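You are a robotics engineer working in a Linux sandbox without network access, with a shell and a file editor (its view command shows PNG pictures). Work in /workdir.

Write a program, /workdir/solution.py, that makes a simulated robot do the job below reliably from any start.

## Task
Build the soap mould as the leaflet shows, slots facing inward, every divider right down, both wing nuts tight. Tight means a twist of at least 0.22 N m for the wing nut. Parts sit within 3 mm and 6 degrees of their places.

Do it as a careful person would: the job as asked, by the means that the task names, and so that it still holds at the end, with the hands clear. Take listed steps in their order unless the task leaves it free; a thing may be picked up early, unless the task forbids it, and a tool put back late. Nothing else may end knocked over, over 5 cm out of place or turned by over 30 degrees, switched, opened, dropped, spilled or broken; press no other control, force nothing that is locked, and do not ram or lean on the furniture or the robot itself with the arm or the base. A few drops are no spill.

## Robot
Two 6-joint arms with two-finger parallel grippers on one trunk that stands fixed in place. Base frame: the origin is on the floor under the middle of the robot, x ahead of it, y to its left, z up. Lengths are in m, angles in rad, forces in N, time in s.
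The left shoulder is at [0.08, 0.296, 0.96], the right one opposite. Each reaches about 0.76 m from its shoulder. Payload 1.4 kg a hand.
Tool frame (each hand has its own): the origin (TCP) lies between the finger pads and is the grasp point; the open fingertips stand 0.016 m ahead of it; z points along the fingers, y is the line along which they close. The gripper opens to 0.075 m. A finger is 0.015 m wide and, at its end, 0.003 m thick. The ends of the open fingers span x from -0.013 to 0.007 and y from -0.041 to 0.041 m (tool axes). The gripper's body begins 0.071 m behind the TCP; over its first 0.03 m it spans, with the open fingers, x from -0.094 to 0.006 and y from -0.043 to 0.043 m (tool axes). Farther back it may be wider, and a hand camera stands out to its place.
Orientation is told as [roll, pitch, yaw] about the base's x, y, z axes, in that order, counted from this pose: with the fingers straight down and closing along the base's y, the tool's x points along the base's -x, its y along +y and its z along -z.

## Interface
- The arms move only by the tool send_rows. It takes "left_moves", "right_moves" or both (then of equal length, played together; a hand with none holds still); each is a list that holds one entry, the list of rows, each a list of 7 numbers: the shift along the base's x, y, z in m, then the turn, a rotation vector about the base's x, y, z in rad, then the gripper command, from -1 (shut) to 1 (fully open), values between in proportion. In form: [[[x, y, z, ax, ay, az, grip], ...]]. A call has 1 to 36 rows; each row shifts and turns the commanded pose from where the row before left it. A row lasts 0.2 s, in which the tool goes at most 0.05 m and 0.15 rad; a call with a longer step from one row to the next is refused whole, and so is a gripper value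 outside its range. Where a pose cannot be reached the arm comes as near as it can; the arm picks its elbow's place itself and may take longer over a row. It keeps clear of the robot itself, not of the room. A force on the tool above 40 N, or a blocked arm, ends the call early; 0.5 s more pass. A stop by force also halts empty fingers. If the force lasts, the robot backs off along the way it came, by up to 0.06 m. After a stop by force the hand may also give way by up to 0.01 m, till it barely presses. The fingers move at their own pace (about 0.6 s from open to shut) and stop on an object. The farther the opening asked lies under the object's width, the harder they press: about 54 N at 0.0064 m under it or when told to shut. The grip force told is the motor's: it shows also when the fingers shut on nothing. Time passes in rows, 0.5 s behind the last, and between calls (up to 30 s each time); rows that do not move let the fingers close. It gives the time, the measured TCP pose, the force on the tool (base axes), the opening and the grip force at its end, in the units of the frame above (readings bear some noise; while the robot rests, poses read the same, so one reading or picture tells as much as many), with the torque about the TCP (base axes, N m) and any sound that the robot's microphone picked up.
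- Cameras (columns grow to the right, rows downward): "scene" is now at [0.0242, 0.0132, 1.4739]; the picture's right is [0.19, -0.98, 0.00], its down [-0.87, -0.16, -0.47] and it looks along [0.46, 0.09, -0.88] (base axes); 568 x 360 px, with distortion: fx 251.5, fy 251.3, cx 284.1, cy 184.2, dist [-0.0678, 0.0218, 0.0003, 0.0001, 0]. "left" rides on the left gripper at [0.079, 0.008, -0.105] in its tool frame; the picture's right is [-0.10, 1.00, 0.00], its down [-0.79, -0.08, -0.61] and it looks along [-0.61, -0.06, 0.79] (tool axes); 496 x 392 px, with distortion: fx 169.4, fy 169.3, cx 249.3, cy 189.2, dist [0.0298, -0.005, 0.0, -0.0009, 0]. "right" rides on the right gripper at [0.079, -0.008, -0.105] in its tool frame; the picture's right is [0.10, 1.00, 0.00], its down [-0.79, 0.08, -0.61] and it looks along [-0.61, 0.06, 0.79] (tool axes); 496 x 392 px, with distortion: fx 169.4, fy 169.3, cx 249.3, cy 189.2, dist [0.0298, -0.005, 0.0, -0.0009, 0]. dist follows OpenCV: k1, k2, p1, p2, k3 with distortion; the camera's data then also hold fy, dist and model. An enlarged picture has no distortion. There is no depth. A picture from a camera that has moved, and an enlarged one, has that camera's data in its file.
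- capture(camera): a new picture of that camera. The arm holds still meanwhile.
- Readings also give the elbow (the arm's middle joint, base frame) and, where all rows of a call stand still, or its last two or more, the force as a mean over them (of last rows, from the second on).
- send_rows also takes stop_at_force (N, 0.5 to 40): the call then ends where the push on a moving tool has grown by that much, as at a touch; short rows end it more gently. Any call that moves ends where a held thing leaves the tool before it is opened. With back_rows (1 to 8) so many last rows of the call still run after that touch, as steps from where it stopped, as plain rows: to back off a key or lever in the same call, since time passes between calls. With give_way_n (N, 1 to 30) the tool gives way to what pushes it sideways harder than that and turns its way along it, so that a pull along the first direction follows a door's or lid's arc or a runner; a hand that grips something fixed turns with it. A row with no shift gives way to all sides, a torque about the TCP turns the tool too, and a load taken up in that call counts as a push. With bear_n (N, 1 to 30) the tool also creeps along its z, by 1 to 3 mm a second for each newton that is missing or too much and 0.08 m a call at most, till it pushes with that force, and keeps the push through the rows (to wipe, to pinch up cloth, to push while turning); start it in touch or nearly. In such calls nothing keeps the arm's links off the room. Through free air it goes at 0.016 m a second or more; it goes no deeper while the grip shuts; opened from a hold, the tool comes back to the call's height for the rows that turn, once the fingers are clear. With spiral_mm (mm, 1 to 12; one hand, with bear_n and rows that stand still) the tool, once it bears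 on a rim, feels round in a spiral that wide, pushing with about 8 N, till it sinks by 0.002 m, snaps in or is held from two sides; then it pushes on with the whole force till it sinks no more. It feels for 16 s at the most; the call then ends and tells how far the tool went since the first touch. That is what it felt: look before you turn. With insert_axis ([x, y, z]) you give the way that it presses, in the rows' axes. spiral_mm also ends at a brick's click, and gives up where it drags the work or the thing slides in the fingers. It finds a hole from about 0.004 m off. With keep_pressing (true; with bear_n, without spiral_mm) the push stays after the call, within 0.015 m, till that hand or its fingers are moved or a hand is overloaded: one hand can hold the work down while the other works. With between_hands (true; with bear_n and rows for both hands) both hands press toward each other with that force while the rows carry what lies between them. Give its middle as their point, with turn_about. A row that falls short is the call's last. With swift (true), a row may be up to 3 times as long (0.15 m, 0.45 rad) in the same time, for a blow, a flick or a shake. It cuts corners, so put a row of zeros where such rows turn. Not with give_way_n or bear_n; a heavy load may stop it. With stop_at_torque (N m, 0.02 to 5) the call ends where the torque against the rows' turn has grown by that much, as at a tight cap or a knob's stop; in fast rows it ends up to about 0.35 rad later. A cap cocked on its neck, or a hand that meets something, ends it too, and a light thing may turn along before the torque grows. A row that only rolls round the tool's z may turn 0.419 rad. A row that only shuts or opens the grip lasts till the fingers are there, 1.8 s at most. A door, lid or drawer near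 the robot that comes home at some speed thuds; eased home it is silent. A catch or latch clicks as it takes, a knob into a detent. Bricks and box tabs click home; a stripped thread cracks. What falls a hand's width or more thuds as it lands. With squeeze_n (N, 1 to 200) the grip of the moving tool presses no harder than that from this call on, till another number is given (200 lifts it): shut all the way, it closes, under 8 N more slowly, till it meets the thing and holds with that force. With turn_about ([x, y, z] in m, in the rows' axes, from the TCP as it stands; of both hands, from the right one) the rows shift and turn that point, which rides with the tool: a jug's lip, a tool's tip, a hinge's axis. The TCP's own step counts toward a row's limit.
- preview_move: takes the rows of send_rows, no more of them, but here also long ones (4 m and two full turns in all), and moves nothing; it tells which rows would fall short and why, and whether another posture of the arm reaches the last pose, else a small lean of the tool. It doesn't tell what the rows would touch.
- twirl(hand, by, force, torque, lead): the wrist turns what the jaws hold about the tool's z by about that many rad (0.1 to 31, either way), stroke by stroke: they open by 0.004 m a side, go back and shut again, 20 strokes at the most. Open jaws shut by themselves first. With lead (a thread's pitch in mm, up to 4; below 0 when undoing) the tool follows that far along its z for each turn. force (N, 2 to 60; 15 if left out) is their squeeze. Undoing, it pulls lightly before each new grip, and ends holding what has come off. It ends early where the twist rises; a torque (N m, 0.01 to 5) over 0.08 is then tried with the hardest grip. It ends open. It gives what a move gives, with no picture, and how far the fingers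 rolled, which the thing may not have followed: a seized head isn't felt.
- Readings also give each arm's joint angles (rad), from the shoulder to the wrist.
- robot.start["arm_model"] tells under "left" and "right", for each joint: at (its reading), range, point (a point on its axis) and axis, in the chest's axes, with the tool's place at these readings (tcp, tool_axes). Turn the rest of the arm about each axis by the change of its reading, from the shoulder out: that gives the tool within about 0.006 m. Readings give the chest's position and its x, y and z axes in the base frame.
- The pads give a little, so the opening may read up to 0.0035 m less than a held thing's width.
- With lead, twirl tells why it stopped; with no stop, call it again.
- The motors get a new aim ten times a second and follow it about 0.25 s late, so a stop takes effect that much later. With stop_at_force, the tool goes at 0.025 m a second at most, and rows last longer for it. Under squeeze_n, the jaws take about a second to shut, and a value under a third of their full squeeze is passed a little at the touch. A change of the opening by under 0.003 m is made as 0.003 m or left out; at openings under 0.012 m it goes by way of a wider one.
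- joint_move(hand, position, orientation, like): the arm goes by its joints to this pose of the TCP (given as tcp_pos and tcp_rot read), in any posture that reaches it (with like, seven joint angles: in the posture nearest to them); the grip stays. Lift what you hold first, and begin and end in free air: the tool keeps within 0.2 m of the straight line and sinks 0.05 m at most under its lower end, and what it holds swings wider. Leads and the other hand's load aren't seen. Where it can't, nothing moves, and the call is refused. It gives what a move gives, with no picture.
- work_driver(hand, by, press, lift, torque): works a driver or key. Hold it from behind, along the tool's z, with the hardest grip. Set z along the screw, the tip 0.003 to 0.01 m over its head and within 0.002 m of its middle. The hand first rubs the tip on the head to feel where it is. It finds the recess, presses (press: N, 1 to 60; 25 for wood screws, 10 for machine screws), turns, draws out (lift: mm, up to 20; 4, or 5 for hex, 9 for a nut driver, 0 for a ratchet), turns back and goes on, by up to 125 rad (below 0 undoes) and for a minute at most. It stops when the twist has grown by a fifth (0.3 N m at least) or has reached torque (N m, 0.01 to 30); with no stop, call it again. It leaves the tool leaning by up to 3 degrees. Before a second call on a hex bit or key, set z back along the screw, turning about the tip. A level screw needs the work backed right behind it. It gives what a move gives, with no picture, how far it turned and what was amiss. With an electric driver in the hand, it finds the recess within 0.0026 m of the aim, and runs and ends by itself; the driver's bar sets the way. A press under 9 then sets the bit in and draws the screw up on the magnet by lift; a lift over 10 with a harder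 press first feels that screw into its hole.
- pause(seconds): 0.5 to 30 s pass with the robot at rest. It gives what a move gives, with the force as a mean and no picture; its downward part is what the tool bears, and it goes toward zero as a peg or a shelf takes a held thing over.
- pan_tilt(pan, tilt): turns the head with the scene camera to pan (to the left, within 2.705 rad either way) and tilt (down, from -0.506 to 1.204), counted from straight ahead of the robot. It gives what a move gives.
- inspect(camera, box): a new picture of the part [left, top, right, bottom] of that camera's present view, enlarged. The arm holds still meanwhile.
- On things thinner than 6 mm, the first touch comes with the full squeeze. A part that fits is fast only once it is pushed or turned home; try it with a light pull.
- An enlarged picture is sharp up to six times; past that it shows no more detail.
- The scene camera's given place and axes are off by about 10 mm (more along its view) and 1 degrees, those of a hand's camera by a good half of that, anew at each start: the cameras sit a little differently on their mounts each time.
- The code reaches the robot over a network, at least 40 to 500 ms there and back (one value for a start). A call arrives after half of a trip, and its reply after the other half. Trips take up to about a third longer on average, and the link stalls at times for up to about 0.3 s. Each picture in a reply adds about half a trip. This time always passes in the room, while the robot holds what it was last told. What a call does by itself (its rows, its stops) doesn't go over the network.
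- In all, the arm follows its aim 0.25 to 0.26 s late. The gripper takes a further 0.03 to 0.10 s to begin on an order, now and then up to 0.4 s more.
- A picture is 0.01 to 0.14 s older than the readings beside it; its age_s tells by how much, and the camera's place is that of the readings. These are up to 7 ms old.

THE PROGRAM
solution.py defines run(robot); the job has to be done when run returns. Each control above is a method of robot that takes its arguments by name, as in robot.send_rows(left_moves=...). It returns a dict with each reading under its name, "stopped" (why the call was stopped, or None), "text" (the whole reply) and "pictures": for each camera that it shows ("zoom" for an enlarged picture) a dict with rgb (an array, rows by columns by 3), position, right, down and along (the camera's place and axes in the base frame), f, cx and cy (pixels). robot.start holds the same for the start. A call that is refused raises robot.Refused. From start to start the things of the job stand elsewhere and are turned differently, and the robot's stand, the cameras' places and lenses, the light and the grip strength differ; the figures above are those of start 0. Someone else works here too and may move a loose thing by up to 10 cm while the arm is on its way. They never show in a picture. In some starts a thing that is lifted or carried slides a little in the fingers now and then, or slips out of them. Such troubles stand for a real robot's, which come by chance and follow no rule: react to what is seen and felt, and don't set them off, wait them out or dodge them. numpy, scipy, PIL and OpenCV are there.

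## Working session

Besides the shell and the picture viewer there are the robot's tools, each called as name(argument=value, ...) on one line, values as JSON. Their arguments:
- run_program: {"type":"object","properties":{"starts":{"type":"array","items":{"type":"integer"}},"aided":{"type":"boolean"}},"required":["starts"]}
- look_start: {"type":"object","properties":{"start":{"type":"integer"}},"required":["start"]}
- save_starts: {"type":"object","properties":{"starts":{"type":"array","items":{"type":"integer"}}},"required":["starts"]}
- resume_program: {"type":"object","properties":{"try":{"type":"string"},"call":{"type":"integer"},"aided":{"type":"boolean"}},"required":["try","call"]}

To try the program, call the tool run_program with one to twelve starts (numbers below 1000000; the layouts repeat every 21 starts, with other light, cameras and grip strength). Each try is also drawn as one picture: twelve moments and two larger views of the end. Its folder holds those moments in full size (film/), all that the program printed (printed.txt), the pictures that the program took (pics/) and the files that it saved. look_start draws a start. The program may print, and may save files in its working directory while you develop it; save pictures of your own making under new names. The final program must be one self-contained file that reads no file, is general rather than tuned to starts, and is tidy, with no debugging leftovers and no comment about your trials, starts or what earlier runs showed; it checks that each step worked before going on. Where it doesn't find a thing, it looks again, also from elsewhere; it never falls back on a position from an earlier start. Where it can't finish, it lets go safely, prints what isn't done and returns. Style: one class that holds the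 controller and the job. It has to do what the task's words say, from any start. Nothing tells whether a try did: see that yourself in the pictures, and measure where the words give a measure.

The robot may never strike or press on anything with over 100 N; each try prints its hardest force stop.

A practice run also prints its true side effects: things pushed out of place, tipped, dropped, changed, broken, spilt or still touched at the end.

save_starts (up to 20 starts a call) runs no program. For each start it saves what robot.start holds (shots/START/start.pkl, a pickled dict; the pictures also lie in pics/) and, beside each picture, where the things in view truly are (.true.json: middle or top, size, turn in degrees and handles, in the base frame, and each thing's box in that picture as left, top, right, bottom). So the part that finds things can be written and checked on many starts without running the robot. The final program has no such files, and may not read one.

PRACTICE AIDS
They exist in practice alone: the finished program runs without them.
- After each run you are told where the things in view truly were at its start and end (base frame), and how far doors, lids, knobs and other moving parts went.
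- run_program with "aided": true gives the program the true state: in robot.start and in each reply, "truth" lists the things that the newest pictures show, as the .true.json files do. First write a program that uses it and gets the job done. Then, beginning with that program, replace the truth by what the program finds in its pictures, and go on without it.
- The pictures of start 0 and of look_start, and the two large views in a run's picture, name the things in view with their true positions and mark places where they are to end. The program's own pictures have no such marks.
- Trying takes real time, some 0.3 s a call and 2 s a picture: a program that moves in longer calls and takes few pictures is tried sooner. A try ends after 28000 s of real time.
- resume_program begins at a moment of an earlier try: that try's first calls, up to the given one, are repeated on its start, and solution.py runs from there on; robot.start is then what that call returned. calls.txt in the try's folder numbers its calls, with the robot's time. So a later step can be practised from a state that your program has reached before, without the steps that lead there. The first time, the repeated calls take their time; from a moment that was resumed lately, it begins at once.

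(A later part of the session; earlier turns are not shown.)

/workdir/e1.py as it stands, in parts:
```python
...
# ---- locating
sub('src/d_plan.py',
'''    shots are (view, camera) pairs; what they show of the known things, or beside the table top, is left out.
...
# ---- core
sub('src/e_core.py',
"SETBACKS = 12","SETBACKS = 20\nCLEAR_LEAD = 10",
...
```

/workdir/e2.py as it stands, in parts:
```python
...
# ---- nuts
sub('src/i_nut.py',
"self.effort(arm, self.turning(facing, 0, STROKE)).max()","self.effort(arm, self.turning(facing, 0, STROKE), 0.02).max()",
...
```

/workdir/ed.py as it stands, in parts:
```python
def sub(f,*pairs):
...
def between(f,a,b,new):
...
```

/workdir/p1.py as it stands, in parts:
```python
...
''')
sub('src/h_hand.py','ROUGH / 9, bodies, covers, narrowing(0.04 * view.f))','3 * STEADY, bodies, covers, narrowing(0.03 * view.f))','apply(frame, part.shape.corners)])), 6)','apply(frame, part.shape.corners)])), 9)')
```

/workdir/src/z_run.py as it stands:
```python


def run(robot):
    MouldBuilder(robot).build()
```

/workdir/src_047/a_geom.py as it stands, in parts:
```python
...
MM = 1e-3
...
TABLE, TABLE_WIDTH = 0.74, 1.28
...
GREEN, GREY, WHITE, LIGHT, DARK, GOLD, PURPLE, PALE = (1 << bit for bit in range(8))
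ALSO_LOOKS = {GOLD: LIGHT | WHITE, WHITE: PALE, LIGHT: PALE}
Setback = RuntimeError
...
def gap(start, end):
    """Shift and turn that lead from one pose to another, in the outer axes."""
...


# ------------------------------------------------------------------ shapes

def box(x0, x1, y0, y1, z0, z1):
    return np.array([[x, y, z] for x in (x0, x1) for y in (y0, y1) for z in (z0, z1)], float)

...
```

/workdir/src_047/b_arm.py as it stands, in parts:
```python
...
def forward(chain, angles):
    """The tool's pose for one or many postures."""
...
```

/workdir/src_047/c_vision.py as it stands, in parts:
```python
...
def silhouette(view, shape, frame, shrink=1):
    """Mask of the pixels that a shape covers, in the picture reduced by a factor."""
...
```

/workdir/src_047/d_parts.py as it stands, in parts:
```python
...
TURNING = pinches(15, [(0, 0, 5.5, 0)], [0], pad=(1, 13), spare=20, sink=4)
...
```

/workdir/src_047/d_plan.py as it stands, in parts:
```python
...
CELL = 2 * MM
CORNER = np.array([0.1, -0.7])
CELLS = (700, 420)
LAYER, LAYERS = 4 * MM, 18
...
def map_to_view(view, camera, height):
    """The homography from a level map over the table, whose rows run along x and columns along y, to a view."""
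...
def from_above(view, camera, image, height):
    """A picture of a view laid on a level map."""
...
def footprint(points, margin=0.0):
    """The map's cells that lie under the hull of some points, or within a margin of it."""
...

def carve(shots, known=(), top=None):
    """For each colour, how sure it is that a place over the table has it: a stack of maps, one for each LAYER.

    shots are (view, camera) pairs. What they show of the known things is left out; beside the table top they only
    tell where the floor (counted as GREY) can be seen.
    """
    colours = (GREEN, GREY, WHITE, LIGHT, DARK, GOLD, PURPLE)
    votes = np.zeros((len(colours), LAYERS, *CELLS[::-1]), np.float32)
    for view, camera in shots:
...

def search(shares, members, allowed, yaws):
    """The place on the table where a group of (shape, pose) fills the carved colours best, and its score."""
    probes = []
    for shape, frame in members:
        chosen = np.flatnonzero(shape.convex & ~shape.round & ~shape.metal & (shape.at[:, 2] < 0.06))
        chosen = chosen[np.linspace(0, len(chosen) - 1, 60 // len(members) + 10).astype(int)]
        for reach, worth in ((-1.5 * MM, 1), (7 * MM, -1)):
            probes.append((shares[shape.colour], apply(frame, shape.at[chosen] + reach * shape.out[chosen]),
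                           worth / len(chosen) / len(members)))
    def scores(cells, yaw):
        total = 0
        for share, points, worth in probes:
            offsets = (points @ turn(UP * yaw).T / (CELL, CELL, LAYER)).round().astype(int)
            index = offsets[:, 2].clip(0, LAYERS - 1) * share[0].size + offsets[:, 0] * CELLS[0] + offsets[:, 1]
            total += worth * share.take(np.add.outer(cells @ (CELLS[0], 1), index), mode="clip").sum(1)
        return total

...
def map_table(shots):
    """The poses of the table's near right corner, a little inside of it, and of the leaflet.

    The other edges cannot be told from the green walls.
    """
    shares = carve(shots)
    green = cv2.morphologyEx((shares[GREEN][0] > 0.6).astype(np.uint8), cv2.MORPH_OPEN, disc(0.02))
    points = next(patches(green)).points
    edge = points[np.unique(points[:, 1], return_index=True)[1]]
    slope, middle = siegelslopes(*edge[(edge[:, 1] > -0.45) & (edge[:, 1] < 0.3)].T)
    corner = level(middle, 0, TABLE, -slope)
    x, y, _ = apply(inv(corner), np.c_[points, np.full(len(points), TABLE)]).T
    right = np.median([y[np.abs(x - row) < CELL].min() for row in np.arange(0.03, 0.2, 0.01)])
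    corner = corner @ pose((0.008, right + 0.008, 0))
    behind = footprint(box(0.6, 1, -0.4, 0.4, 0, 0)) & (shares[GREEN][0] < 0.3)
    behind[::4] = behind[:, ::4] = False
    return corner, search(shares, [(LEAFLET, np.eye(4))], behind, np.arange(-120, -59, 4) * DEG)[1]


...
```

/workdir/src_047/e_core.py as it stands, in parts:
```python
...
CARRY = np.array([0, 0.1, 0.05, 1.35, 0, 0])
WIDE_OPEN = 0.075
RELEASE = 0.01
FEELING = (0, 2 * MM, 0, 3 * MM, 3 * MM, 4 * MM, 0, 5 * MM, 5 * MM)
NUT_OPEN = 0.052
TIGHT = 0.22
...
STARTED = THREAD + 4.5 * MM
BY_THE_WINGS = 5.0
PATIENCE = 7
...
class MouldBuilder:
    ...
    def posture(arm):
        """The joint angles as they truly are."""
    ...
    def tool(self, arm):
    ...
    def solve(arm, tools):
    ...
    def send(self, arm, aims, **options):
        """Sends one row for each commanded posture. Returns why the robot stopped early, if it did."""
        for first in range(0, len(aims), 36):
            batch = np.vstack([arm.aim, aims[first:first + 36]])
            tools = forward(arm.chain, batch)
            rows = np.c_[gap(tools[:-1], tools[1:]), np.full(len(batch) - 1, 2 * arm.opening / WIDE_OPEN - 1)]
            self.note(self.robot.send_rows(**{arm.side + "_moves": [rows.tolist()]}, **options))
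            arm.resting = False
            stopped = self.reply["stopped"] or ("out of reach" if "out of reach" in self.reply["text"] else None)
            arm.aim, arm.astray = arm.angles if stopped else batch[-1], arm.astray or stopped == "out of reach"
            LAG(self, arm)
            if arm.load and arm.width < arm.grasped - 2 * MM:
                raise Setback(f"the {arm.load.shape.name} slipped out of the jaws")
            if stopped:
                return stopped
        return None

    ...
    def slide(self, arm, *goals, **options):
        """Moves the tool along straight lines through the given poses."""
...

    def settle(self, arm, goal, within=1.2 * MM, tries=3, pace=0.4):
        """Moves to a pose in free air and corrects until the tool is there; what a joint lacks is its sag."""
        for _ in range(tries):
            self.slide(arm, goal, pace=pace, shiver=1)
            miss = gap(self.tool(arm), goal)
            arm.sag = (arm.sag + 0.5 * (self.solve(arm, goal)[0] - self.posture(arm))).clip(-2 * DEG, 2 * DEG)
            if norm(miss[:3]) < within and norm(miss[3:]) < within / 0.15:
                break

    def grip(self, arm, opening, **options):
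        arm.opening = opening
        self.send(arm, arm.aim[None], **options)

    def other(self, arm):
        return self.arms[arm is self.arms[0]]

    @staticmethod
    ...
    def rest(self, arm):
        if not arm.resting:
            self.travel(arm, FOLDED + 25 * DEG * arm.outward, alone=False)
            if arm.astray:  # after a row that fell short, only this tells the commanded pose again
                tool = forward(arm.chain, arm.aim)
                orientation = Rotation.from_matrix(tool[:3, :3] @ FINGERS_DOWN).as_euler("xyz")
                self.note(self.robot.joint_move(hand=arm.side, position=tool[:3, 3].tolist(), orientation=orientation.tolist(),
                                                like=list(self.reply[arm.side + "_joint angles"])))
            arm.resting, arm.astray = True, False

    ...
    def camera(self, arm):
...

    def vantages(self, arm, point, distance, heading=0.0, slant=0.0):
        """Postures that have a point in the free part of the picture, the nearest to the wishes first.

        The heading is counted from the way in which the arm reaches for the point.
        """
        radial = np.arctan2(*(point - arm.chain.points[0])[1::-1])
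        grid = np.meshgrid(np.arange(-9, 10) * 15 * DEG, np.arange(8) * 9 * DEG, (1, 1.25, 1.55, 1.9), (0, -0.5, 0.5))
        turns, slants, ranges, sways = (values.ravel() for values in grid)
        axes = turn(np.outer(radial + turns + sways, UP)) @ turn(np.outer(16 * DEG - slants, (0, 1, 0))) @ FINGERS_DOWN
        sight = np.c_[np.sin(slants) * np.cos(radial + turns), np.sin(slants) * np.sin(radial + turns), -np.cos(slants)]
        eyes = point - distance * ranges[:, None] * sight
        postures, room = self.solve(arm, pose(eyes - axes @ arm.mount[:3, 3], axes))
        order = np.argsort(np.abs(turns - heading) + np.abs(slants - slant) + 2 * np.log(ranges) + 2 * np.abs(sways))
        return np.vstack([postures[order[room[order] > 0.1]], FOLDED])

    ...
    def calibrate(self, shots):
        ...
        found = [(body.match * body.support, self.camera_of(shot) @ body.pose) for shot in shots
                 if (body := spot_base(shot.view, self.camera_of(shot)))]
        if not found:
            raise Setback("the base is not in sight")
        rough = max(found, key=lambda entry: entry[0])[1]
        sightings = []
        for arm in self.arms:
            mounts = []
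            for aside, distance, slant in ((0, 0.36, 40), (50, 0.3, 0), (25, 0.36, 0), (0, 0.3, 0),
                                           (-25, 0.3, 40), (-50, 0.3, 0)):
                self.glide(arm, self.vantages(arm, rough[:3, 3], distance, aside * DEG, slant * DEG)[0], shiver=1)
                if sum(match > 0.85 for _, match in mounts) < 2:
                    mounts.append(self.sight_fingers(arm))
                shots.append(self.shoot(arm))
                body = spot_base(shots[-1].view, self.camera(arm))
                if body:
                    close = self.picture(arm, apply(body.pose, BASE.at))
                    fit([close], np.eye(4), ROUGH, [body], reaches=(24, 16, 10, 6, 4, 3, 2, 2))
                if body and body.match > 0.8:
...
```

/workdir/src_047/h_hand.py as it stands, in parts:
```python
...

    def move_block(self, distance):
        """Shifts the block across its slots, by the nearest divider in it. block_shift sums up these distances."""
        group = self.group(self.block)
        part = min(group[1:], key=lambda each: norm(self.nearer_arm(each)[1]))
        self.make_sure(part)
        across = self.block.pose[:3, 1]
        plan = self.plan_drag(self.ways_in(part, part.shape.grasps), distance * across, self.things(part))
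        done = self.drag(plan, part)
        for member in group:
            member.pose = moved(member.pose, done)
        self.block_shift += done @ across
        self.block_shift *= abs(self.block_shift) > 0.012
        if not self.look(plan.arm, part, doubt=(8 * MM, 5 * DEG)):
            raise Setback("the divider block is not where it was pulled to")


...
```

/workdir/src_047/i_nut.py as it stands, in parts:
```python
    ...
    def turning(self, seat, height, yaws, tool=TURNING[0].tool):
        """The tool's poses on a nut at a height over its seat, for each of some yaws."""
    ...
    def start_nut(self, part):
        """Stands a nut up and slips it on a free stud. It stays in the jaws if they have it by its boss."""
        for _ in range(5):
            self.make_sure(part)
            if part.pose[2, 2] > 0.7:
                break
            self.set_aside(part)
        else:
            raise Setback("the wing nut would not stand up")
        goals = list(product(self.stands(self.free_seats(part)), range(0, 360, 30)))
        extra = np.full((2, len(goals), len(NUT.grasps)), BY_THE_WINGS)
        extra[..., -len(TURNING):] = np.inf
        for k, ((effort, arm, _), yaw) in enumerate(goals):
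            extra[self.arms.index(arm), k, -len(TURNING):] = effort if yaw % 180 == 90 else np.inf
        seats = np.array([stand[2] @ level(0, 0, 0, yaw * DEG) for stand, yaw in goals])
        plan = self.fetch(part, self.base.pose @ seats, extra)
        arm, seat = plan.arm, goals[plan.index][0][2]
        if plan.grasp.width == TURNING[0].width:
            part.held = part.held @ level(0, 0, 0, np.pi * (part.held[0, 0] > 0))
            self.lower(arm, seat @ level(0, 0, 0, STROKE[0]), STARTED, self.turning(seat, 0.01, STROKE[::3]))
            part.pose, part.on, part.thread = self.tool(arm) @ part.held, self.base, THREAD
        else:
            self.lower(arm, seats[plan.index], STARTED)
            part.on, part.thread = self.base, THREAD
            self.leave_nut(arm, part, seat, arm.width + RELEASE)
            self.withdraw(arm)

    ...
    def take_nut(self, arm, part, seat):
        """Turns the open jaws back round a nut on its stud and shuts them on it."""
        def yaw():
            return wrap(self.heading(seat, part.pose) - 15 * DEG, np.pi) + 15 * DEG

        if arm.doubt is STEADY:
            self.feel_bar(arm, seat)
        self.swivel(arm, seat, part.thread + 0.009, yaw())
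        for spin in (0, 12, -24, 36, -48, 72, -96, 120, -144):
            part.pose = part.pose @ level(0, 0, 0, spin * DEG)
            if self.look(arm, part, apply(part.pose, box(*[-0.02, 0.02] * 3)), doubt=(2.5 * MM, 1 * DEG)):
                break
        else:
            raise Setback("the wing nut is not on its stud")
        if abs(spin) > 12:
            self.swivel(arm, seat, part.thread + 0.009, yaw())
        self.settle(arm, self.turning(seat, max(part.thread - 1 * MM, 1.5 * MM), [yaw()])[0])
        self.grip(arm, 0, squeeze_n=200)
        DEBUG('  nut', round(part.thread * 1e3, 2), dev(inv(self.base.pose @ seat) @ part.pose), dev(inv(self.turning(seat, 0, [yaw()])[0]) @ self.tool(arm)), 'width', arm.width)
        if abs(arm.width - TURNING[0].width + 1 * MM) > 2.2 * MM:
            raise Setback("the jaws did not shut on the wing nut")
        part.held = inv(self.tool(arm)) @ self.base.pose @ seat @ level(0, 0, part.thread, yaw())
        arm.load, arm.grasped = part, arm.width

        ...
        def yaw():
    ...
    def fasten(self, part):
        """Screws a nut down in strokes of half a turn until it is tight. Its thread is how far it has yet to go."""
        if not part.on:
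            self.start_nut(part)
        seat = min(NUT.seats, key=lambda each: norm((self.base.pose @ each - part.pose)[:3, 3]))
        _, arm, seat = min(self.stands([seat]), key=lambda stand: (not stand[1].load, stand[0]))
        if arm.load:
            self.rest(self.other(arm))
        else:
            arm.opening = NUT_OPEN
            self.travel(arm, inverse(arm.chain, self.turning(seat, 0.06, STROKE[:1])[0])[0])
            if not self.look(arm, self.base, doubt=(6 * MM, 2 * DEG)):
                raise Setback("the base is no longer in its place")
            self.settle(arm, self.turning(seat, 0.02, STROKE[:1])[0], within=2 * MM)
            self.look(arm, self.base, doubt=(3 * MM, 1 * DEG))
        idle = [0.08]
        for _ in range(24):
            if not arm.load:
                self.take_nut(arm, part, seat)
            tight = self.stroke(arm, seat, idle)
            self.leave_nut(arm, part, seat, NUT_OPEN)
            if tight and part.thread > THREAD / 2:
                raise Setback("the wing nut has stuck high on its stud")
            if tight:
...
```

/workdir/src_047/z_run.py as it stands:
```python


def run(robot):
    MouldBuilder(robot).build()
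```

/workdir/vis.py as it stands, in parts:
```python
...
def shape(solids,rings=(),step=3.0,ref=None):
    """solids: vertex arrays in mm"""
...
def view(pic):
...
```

View /workdir/v/a.png

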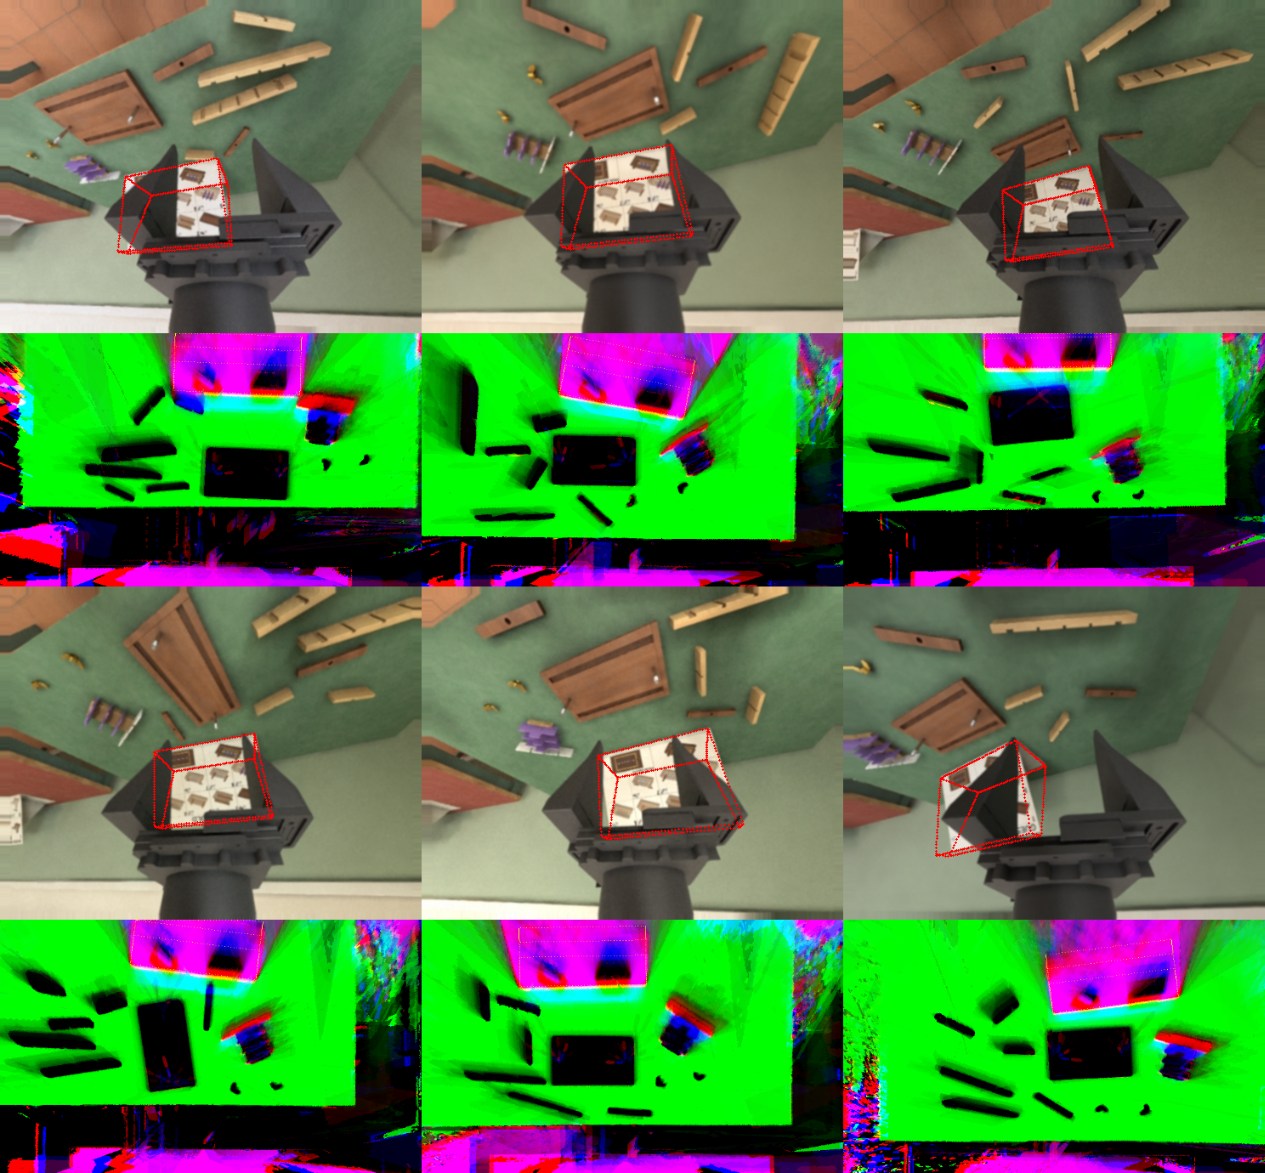

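```bash
cd /workdir && export OMP_NUM_THREADS=1 && cat > e_1.py <<'E'
from ed import *
between('d_plan.py','def carve(','def search(','''def evidence(view, camera, known, top):
    """The labels of a view that speak for or against something new on the table, and their weight over the map.

    What it shows of the known things is left out. Beside the table top it only tells where the floor (GREY) is seen.
    """
    masks = {colour: view.labels & colour for colour in COLOURS if colour != GREY}
    masks[GREEN] = cv2.erode(masks[GREEN], np.ones((3, 3)))
    masks[LIGHT] = cv2.morphologyEx(masks[LIGHT], cv2.MORPH_OPEN, np.ones((3, 3)))
    masks[GOLD] = cv2.dilate(masks[GOLD], np.ones((3, 3)))
    labels = sum(masks.values())
    if top is not None:
        ground = cv2.warpPerspective(top.astype(np.uint8), map_to_view(view, camera, 0), tuple(view.size))
        labels = np.where(ground, labels, labels & GREEN | (labels & DARK > 0) * np.uint8(GREY))
    for thing in known:
        hidden = cv2.dilate(silhouette(view, thing.shape, inv(camera) @ thing.pose), np.ones((5, 5)))
        labels[hidden > 0] &= ~np.uint8(thing.shape.colour | GOLD)
    away = np.indices(CELLS[::-1]).T * CELL + CORNER - camera[:2, 3]
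    return labels, ((np.square(away).sum(2).T + (camera[2, 3] - TABLE) ** 2) ** -2).astype(np.float32, order="C")


def carve(shots, known=(), top=None):
    """For each colour, how sure it is that a place over the table has it: a stack of maps, one for each LAYER.

    shots are (view, camera) pairs.
    """
    labelled = [evidence(*shot, known, top) for shot in shots]
    shares = {colour: np.zeros((LAYERS, *CELLS[::-1]), np.float16) for colour in COLOURS[2:]}
    for layer in reversed(range(LAYERS)):
        votes = {colour: np.zeros(CELLS[::-1], np.float32) for colour in COLOURS}
        for shot, (labels, weight) in zip(shots, labelled):
            laid = from_above(*shot, labels, layer * LAYER)
            for colour, count in votes.items():
                cv2.accumulate(weight, count, laid & colour)
        seen = sum(votes.values()) - votes[GREY] + 1e-6
        for colour, share in shares.items():
            against = votes[GREEN] + votes[GREY] * (colour != DARK)
            share[layer] = votes[colour] / (0.7 * votes[colour] + 0.3 * seen + 3 * against)
    return shares | {GREEN: [votes[GREEN] / seen]}


''')
sub('d_plan.py','''mode="clip").sum(1)''','''mode="clip").sum(1, dtype=np.float32)''',
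'''    behind = footprint(box(0.6, 1, -0.4, 0.4, 0, 0)) & (shares[GREEN][0] < 0.3)
''','''    behind, bare = footprint(box(0.6, 1, -0.4, 0.4, 0, 0)), cv2.blur(shares[GREEN][0], (200, 30))
    behind &= bare < bare[behind].min() + 0.1
''')
sub('a_geom.py','ALSO_LOOKS =','COLOURS = (GREEN, GREY, WHITE, LIGHT, DARK, GOLD, PURPLE)\nALSO_LOOKS =')
between('e_core.py','    def settle(','    def grip(','''    def settle(self, arm, goal, within=1.2 * MM, tries=3, pace=0.4):
        """Moves to a pose in free air and corrects until the tool is there. Returns by how much it still misses.

        What a joint lacks is its sag.
        """
        wanted = self.solve(arm, goal)[0]
        for _ in range(tries):
            self.slide(arm, goal, pace=pace, shiver=1)
            miss = distance(self.tool(arm), goal)
            sag = arm.sag + np.clip(miss / (6 * MM), 0.5, 0.8) * (wanted - self.posture(arm))
            arm.sag = sag / max(1, distance(*forward(arm.chain, np.array([wanted, wanted + sag]))) / MOST_SAG)
            if miss < within:
                break
        return miss

''')
sub('e_core.py','WIDE_OPEN = 0.075\n','MOST_SAG = 0.014\nWIDE_OPEN = 0.075\n','BY_THE_WINGS = 5.0','BY_THE_WINGS = 7.0',
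'NUT_OPEN = 0.052','ROUND_WINGS, ROUND_BOSS = 0.052, 0.022',
'''            arm.aim, arm.astray = arm.angles if stopped else batch[-1], arm.astray or stopped == "out of reach"
''','''            arm.aim, arm.astray = (arm.angles, True) if stopped else (batch[-1], arm.astray)
''','# after a row that fell short, only','# after a stop, only',
'def vantages(self, arm, point, distance,','def vantages(self, arm, point, away,','point - distance * ranges','point - away * ranges',
'for aside, distance, slant in','for aside, away, slant in','rough[:3, 3], distance, aside','rough[:3, 3], away, aside')
sub('a_geom.py','''

# ------------------------------------------------------------------ shapes
''','''

def distance(start, end):
    """How far two poses of a hand are apart; a turn counts as its arc at the wrist."""
    step = gap(start, end)
    return max(norm(step[:3]), 0.15 * norm(step[3:]))


# ------------------------------------------------------------------ shapes
''')
sub('h_hand.py','def move_block(self, distance):','def move_block(self, way):','sums up these distances','sums up these ways','distance * across','way * across')
sub('i_nut.py','''        self.settle(arm, self.turning(seat, max(part.thread - 1 * MM, 1.5 * MM), [yaw()])[0])
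''','''        arm.opening = ROUND_BOSS
        if self.settle(arm, self.turning(seat, max(part.thread - 1 * MM, 2 * MM), [yaw()])[0], tries=6) > 2.5 * MM:
            raise Setback("the jaws did not get round the wing nut")
''','            arm.opening = NUT_OPEN','            arm.opening = ROUND_WINGS','seat, NUT_OPEN)','seat, ROUND_WINGS)',
'''-len(TURNING):] = effort if yaw % 180 == 90 else np.inf''','''-len(TURNING):] = effort / 2 if yaw % 180 == 90 else np.inf''')
E
python3 e_1.py && python3 build.py x/e9.py && python3 names.py | grep -v unused; grep -n '\bdistance\b' src/*.py | cut -c1-140; python3 t_map.py 31 21 32 34 29 | cut -c1-100; python3 t_map.py 26 22 28 38 40
```

```text
src/a_geom.py:12:from scipy.spatial.distance import cdist
src/a_geom.py:88:def distance(start, end):
src/e_core.py:123:            miss = distance(self.tool(arm), goal)
src/e_core.py:125:            arm.sag = sag / max(1, distance(*forward(arm.chain, np.array([wanted, wanted + sag]))) / MOST_SAG)
31 24 198 284 0.8 [ 0.84 -0.09] -92.0
21 24 312 345 0.8 [0.79 0.02] -101.0
32 24 345 345 0.8 [0.92 0.02] -89.0
34 24 345 349 0.8 [0.86 0.05] -97.00000000000001
29 24 349 353 0.8 [0.82 0.16] -89.0
26 24 199 285 0.8 [ 0.75 -0.19] -83.0
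22 24 312 342 0.8 [ 0.77 -0.05] -99.0
28 24 342 344 0.8 [ 0.84 -0.01] -87.0
38 24 344 352 0.9 [ 0.79 -0.14] -89.0
40 24 352 352 0.8 [ 0.73 -0.05] -88.0
```

```bash
cd /workdir && ls && cat build.py && wc -l src/*.py && cat x/dbg.py x/e9.py
```

```text
__pycache__
build.py
d.py
data
dev.py
dm.py
e1.py
e2.py
e3.py
e_1.py
ed.py
fit0.py
kin.py
lib.py
models.py
mont.py
names.py
p1.py
pics
runs
s.py
shots
sides.py
solution.py
src
src_040
src_046
src_047
src_e1
st.py
start0
t1.py
t10.py
t11.py
t12.py
t13.py
t14.py
t15.py
t16.py
t17.py
t2.py
t20.py
t21.py
t22.py
t3.py
t4.py
t5.py
t6.py
t7.py
t8.py
t9.py
t_far.py
t_flip.py
t_lab.py
t_loc.py
t_map.py
t_nz.py
t_p.py
t_plan.py
t_reach.py
v
vis.py
x
import sys,glob,ast
src=''.join(open(f).read() for f in sorted(glob.glob('/workdir/src/[a-y]_*.py')))
if len(sys.argv)>1:
    src+=open('/workdir/x/dbg.py').read()+open(sys.argv[1]).read()
else:
    drop=set()
    for n in ast.walk(ast.parse(src)):
        if isinstance(n,ast.Expr) and isinstance(n.value,ast.Call) and getattr(n.value.func,'id','') in ('DEBUG','REPORT','SAVE','TROUBLE','LAG'):
            drop|=set(range(n.lineno,n.end_lineno+1))
    src=''.join(l for i,l in enumerate(src.splitlines(True),1) if i not in drop)+open('/workdir/src/z_run.py').read()
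open('/workdir/solution.py','w').write(src)
compile(src,'solution.py','exec')
   191 src/a_geom.py
    88 src/b_arm.py
   207 src/c_vision.py
   124 src/d_parts.py
   188 src/d_plan.py
   301 src/e_core.py
   188 src/f_find.py
   118 src/g_plan.py
   416 src/h_hand.py
   155 src/i_nut.py
    68 src/j_job.py
     4 src/z_run.py
  2048 total


import pickle,os,sys,time
np.set_printoptions(precision=2,suppress=True,linewidth=200)
DEBUG=print
_n=[0]; _calls=[0]; KEEP=[]
_SHAPES=dict(BASE=BASE,SIDE=SIDE,END=END,SPINE=SPINE,CROSS=CROSS,BAR=BAR,NUT=NUT,BLOCK=BLOCK,LEAFLET=LEAFLET,FLOOR=FLOOR)
def _name(S): return next((k for k,v in _SHAPES.items() if v is S),None)
def _draw(v,scene,res=None,text=None):
    img=v.image.clip(0,255).astype(np.uint8)
    for k,s in res.searches:
        S,T=scene[k]; uv=project(v,apply(T,S.at[s.index]))
        for p,c,t in zip(uv,s.counts,s.trust):
            if abs(p).max()<5000: cv2.circle(img,tuple(int(round(x*8)) for x in p),6,((0,255,0) if t>.05 else (255,0,0)) if c else ((0,200,255) if t>.05 else (0,0,255)),-1,cv2.LINE_AA,3)
    if text: cv2.putText(img,text,(3,14),0,0.5,(255,255,0),1,cv2.LINE_AA)
    return img
def dev(T): g=gap(np.eye(4),T); return np.r_[g[:3]*1e3,g[3:]/DEG].round(1)
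_fit=fit; _last=[None]
def fit(views,camera,doubt,bodies,covers=(),*a,**k):
    r=_fit(views,camera,doubt,bodies,covers,*a,**k); r.view,r.covers,r.shift,r.fix=views[-1],covers,np.eye(4),np.eye(4); _last[0]=r; return r
def REPORT(m,arm,what,part,r=None):
    r=r or _last[0]
    os.makedirs('dbg',exist_ok=True); _n[0]+=1
    scene=[(b.shape,b.pose if b.held else inv(r.camera)@b.pose) for b in r.bodies]
    c=pose(apply(r.bodies[0].pose,r.bodies[0].shape.middle))
    print(f'#{_n[0]}',what,arm.side[0],_name(part.shape),f'z{r.view.f/arm.lens.f:.1f}',' '.join(f'{b.match:.2f}/{b.support:.0f}' for b in r.bodies),'shift',dev(inv(c)@r.shift@c)[[0,1,5]],'fix',dev(inv(c)@r.fix@c)[2:5],
          *(['held',dev(inv(arm.load.held)@arm.mount@r.bodies[-1].pose)] if arm.load else []))
    cv2.imwrite('dbg/%03d.jpg'%_n[0],_draw(r.view,scene,r,'%d %s %s'%(_n[0],what,_name(part.shape)))[...,::-1],[cv2.IMWRITE_JPEG_QUALITY,90])
    with open('dbg/%03d.pkl'%_n[0],'wb') as f: _P(f).dump(dict(what=what,table=r.view.table,image=r.view.image.round().clip(0,255).astype(np.uint8),f=r.view.f,centre=r.view.centre,scene=scene,camera=r.camera,
          covers=[(S if _name(S) else round(arm.width*1e3),T) for S,T in r.covers],held=[b.held for b in r.bodies]))
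class _P(pickle.Pickler):
    def persistent_id(self,o): return _name(o) if isinstance(o,Record) else None
class _U(pickle.Unpickler):
    def persistent_load(self,k): return _SHAPES[k]
class Counted:
    def __init__(s,r): s.r=r; s.start=r.start; s.Refused=r.Refused
    def __getattr__(s,k):
        def f(**kw): _calls[0]+=1; return getattr(s.r,k)(**kw)
        return f
def SAVE(m,name=''):
    d={k:v for k,v in vars(m).items() if k not in('robot','reply','recover')}
    with open(f'state{_calls[0]}.pkl','wb') as f: _P(f).dump((d,_calls[0]))
    print('== saved',name,'call',_calls[0],'t',m.reply['time'])
def TROUBLE(m):
    import traceback; print('  in',sys.exc_info()[0].__name__[:5],' > '.join(f.name for f in traceback.extract_tb(sys.exc_info()[2])),'call',_calls[0],'t',m.reply['time'])
    SAVE(m,'trouble')
    _troubles[0]+=1
    if _troubles[0]>=MAXT: raise SystemExit
_troubles=[0]; MAXT=5
def PATCH(m):
    for k,v in dict(failed=[],block_shift=0.0).items(): vars(m).setdefault(k,v)
    for p in m.parts: vars(p).setdefault('haunt',None); vars(p).setdefault('lost',False); vars(p).setdefault('thread',0.005)
    for a in m.arms:
        if not hasattr(a,'doubt') or np.array_equal(a.doubt,STEADY): a.doubt=STEADY
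def BEGIN(robot):
    """fresh builder, or the one saved at the moment this run resumes from"""
    robot=Counted(robot)
    if robot.start['time']<0.5: return MouldBuilder(robot),True
    best=None
    for line in open('/workdir/x/resume.txt').read().strip().split('\n'):
        d,n=_U(open('/workdir/runs/%s_start%s/state%s.pkl'%tuple(line.split()[:3]),'rb')).load()
        e=sum(norm(inverse(a.chain,MouldBuilder.read_pose(robot.start,a.side))[0]-a.angles) for a in d['arms'])
        if best is None or e<best[0]: best=(e,d,n,line.split())
    m=MouldBuilder.__new__(MouldBuilder); _,d,_calls[0],FLAGS[:]=best; print('resumed',FLAGS,best[0])
    vars(m).update(d); PATCH(m); m.robot=robot; m.note(robot.start); return m,False
FLAGS=[]
def LAG(m,arm):
    g=gap(forward(arm.chain,arm.aim),forward(arm.chain,arm.angles)); t=[l for l in m.reply['text'].split('\n') if 'out of reach' in l]
    if norm(g[:3])>0.03 or t or (m.reply['stopped'] and 'torque' not in m.reply['stopped']):
        print('  LAG call',_calls[0],arm.side,(g[:3]*1e3).round(),'q',(arm.aim/DEG).round(),m.reply['stopped'],t and t[0][t[0].find('('):][:120])
def run(robot):
    m,fresh=BEGIN(robot)
    if not fresh:
        for p in m.parts:
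            if not hasattr(p,'done'): p.done=p is m.base or p.on is m.base
        rec=m.recover
        def once(): m.__dict__.pop('recover')
        if 'trouble' not in FLAGS: m.recover=once
    try: m.build()
    except SystemExit: print('gave up')
    print('\n'*1500)
```

```bash
cd /workdir && python3 build.py x/e9.py && wc -l solution.py && df -h . | tail -1 && free -m && du -sh runs
```

```text
2125 solution.py
/dev/vda        252G  9.4G   72G  12% /
               total        used        free      shared  buff/cache   available
Mem:            3984         381        3083          13         766        3603
Swap:              0           0           0
7.7G	runs
```

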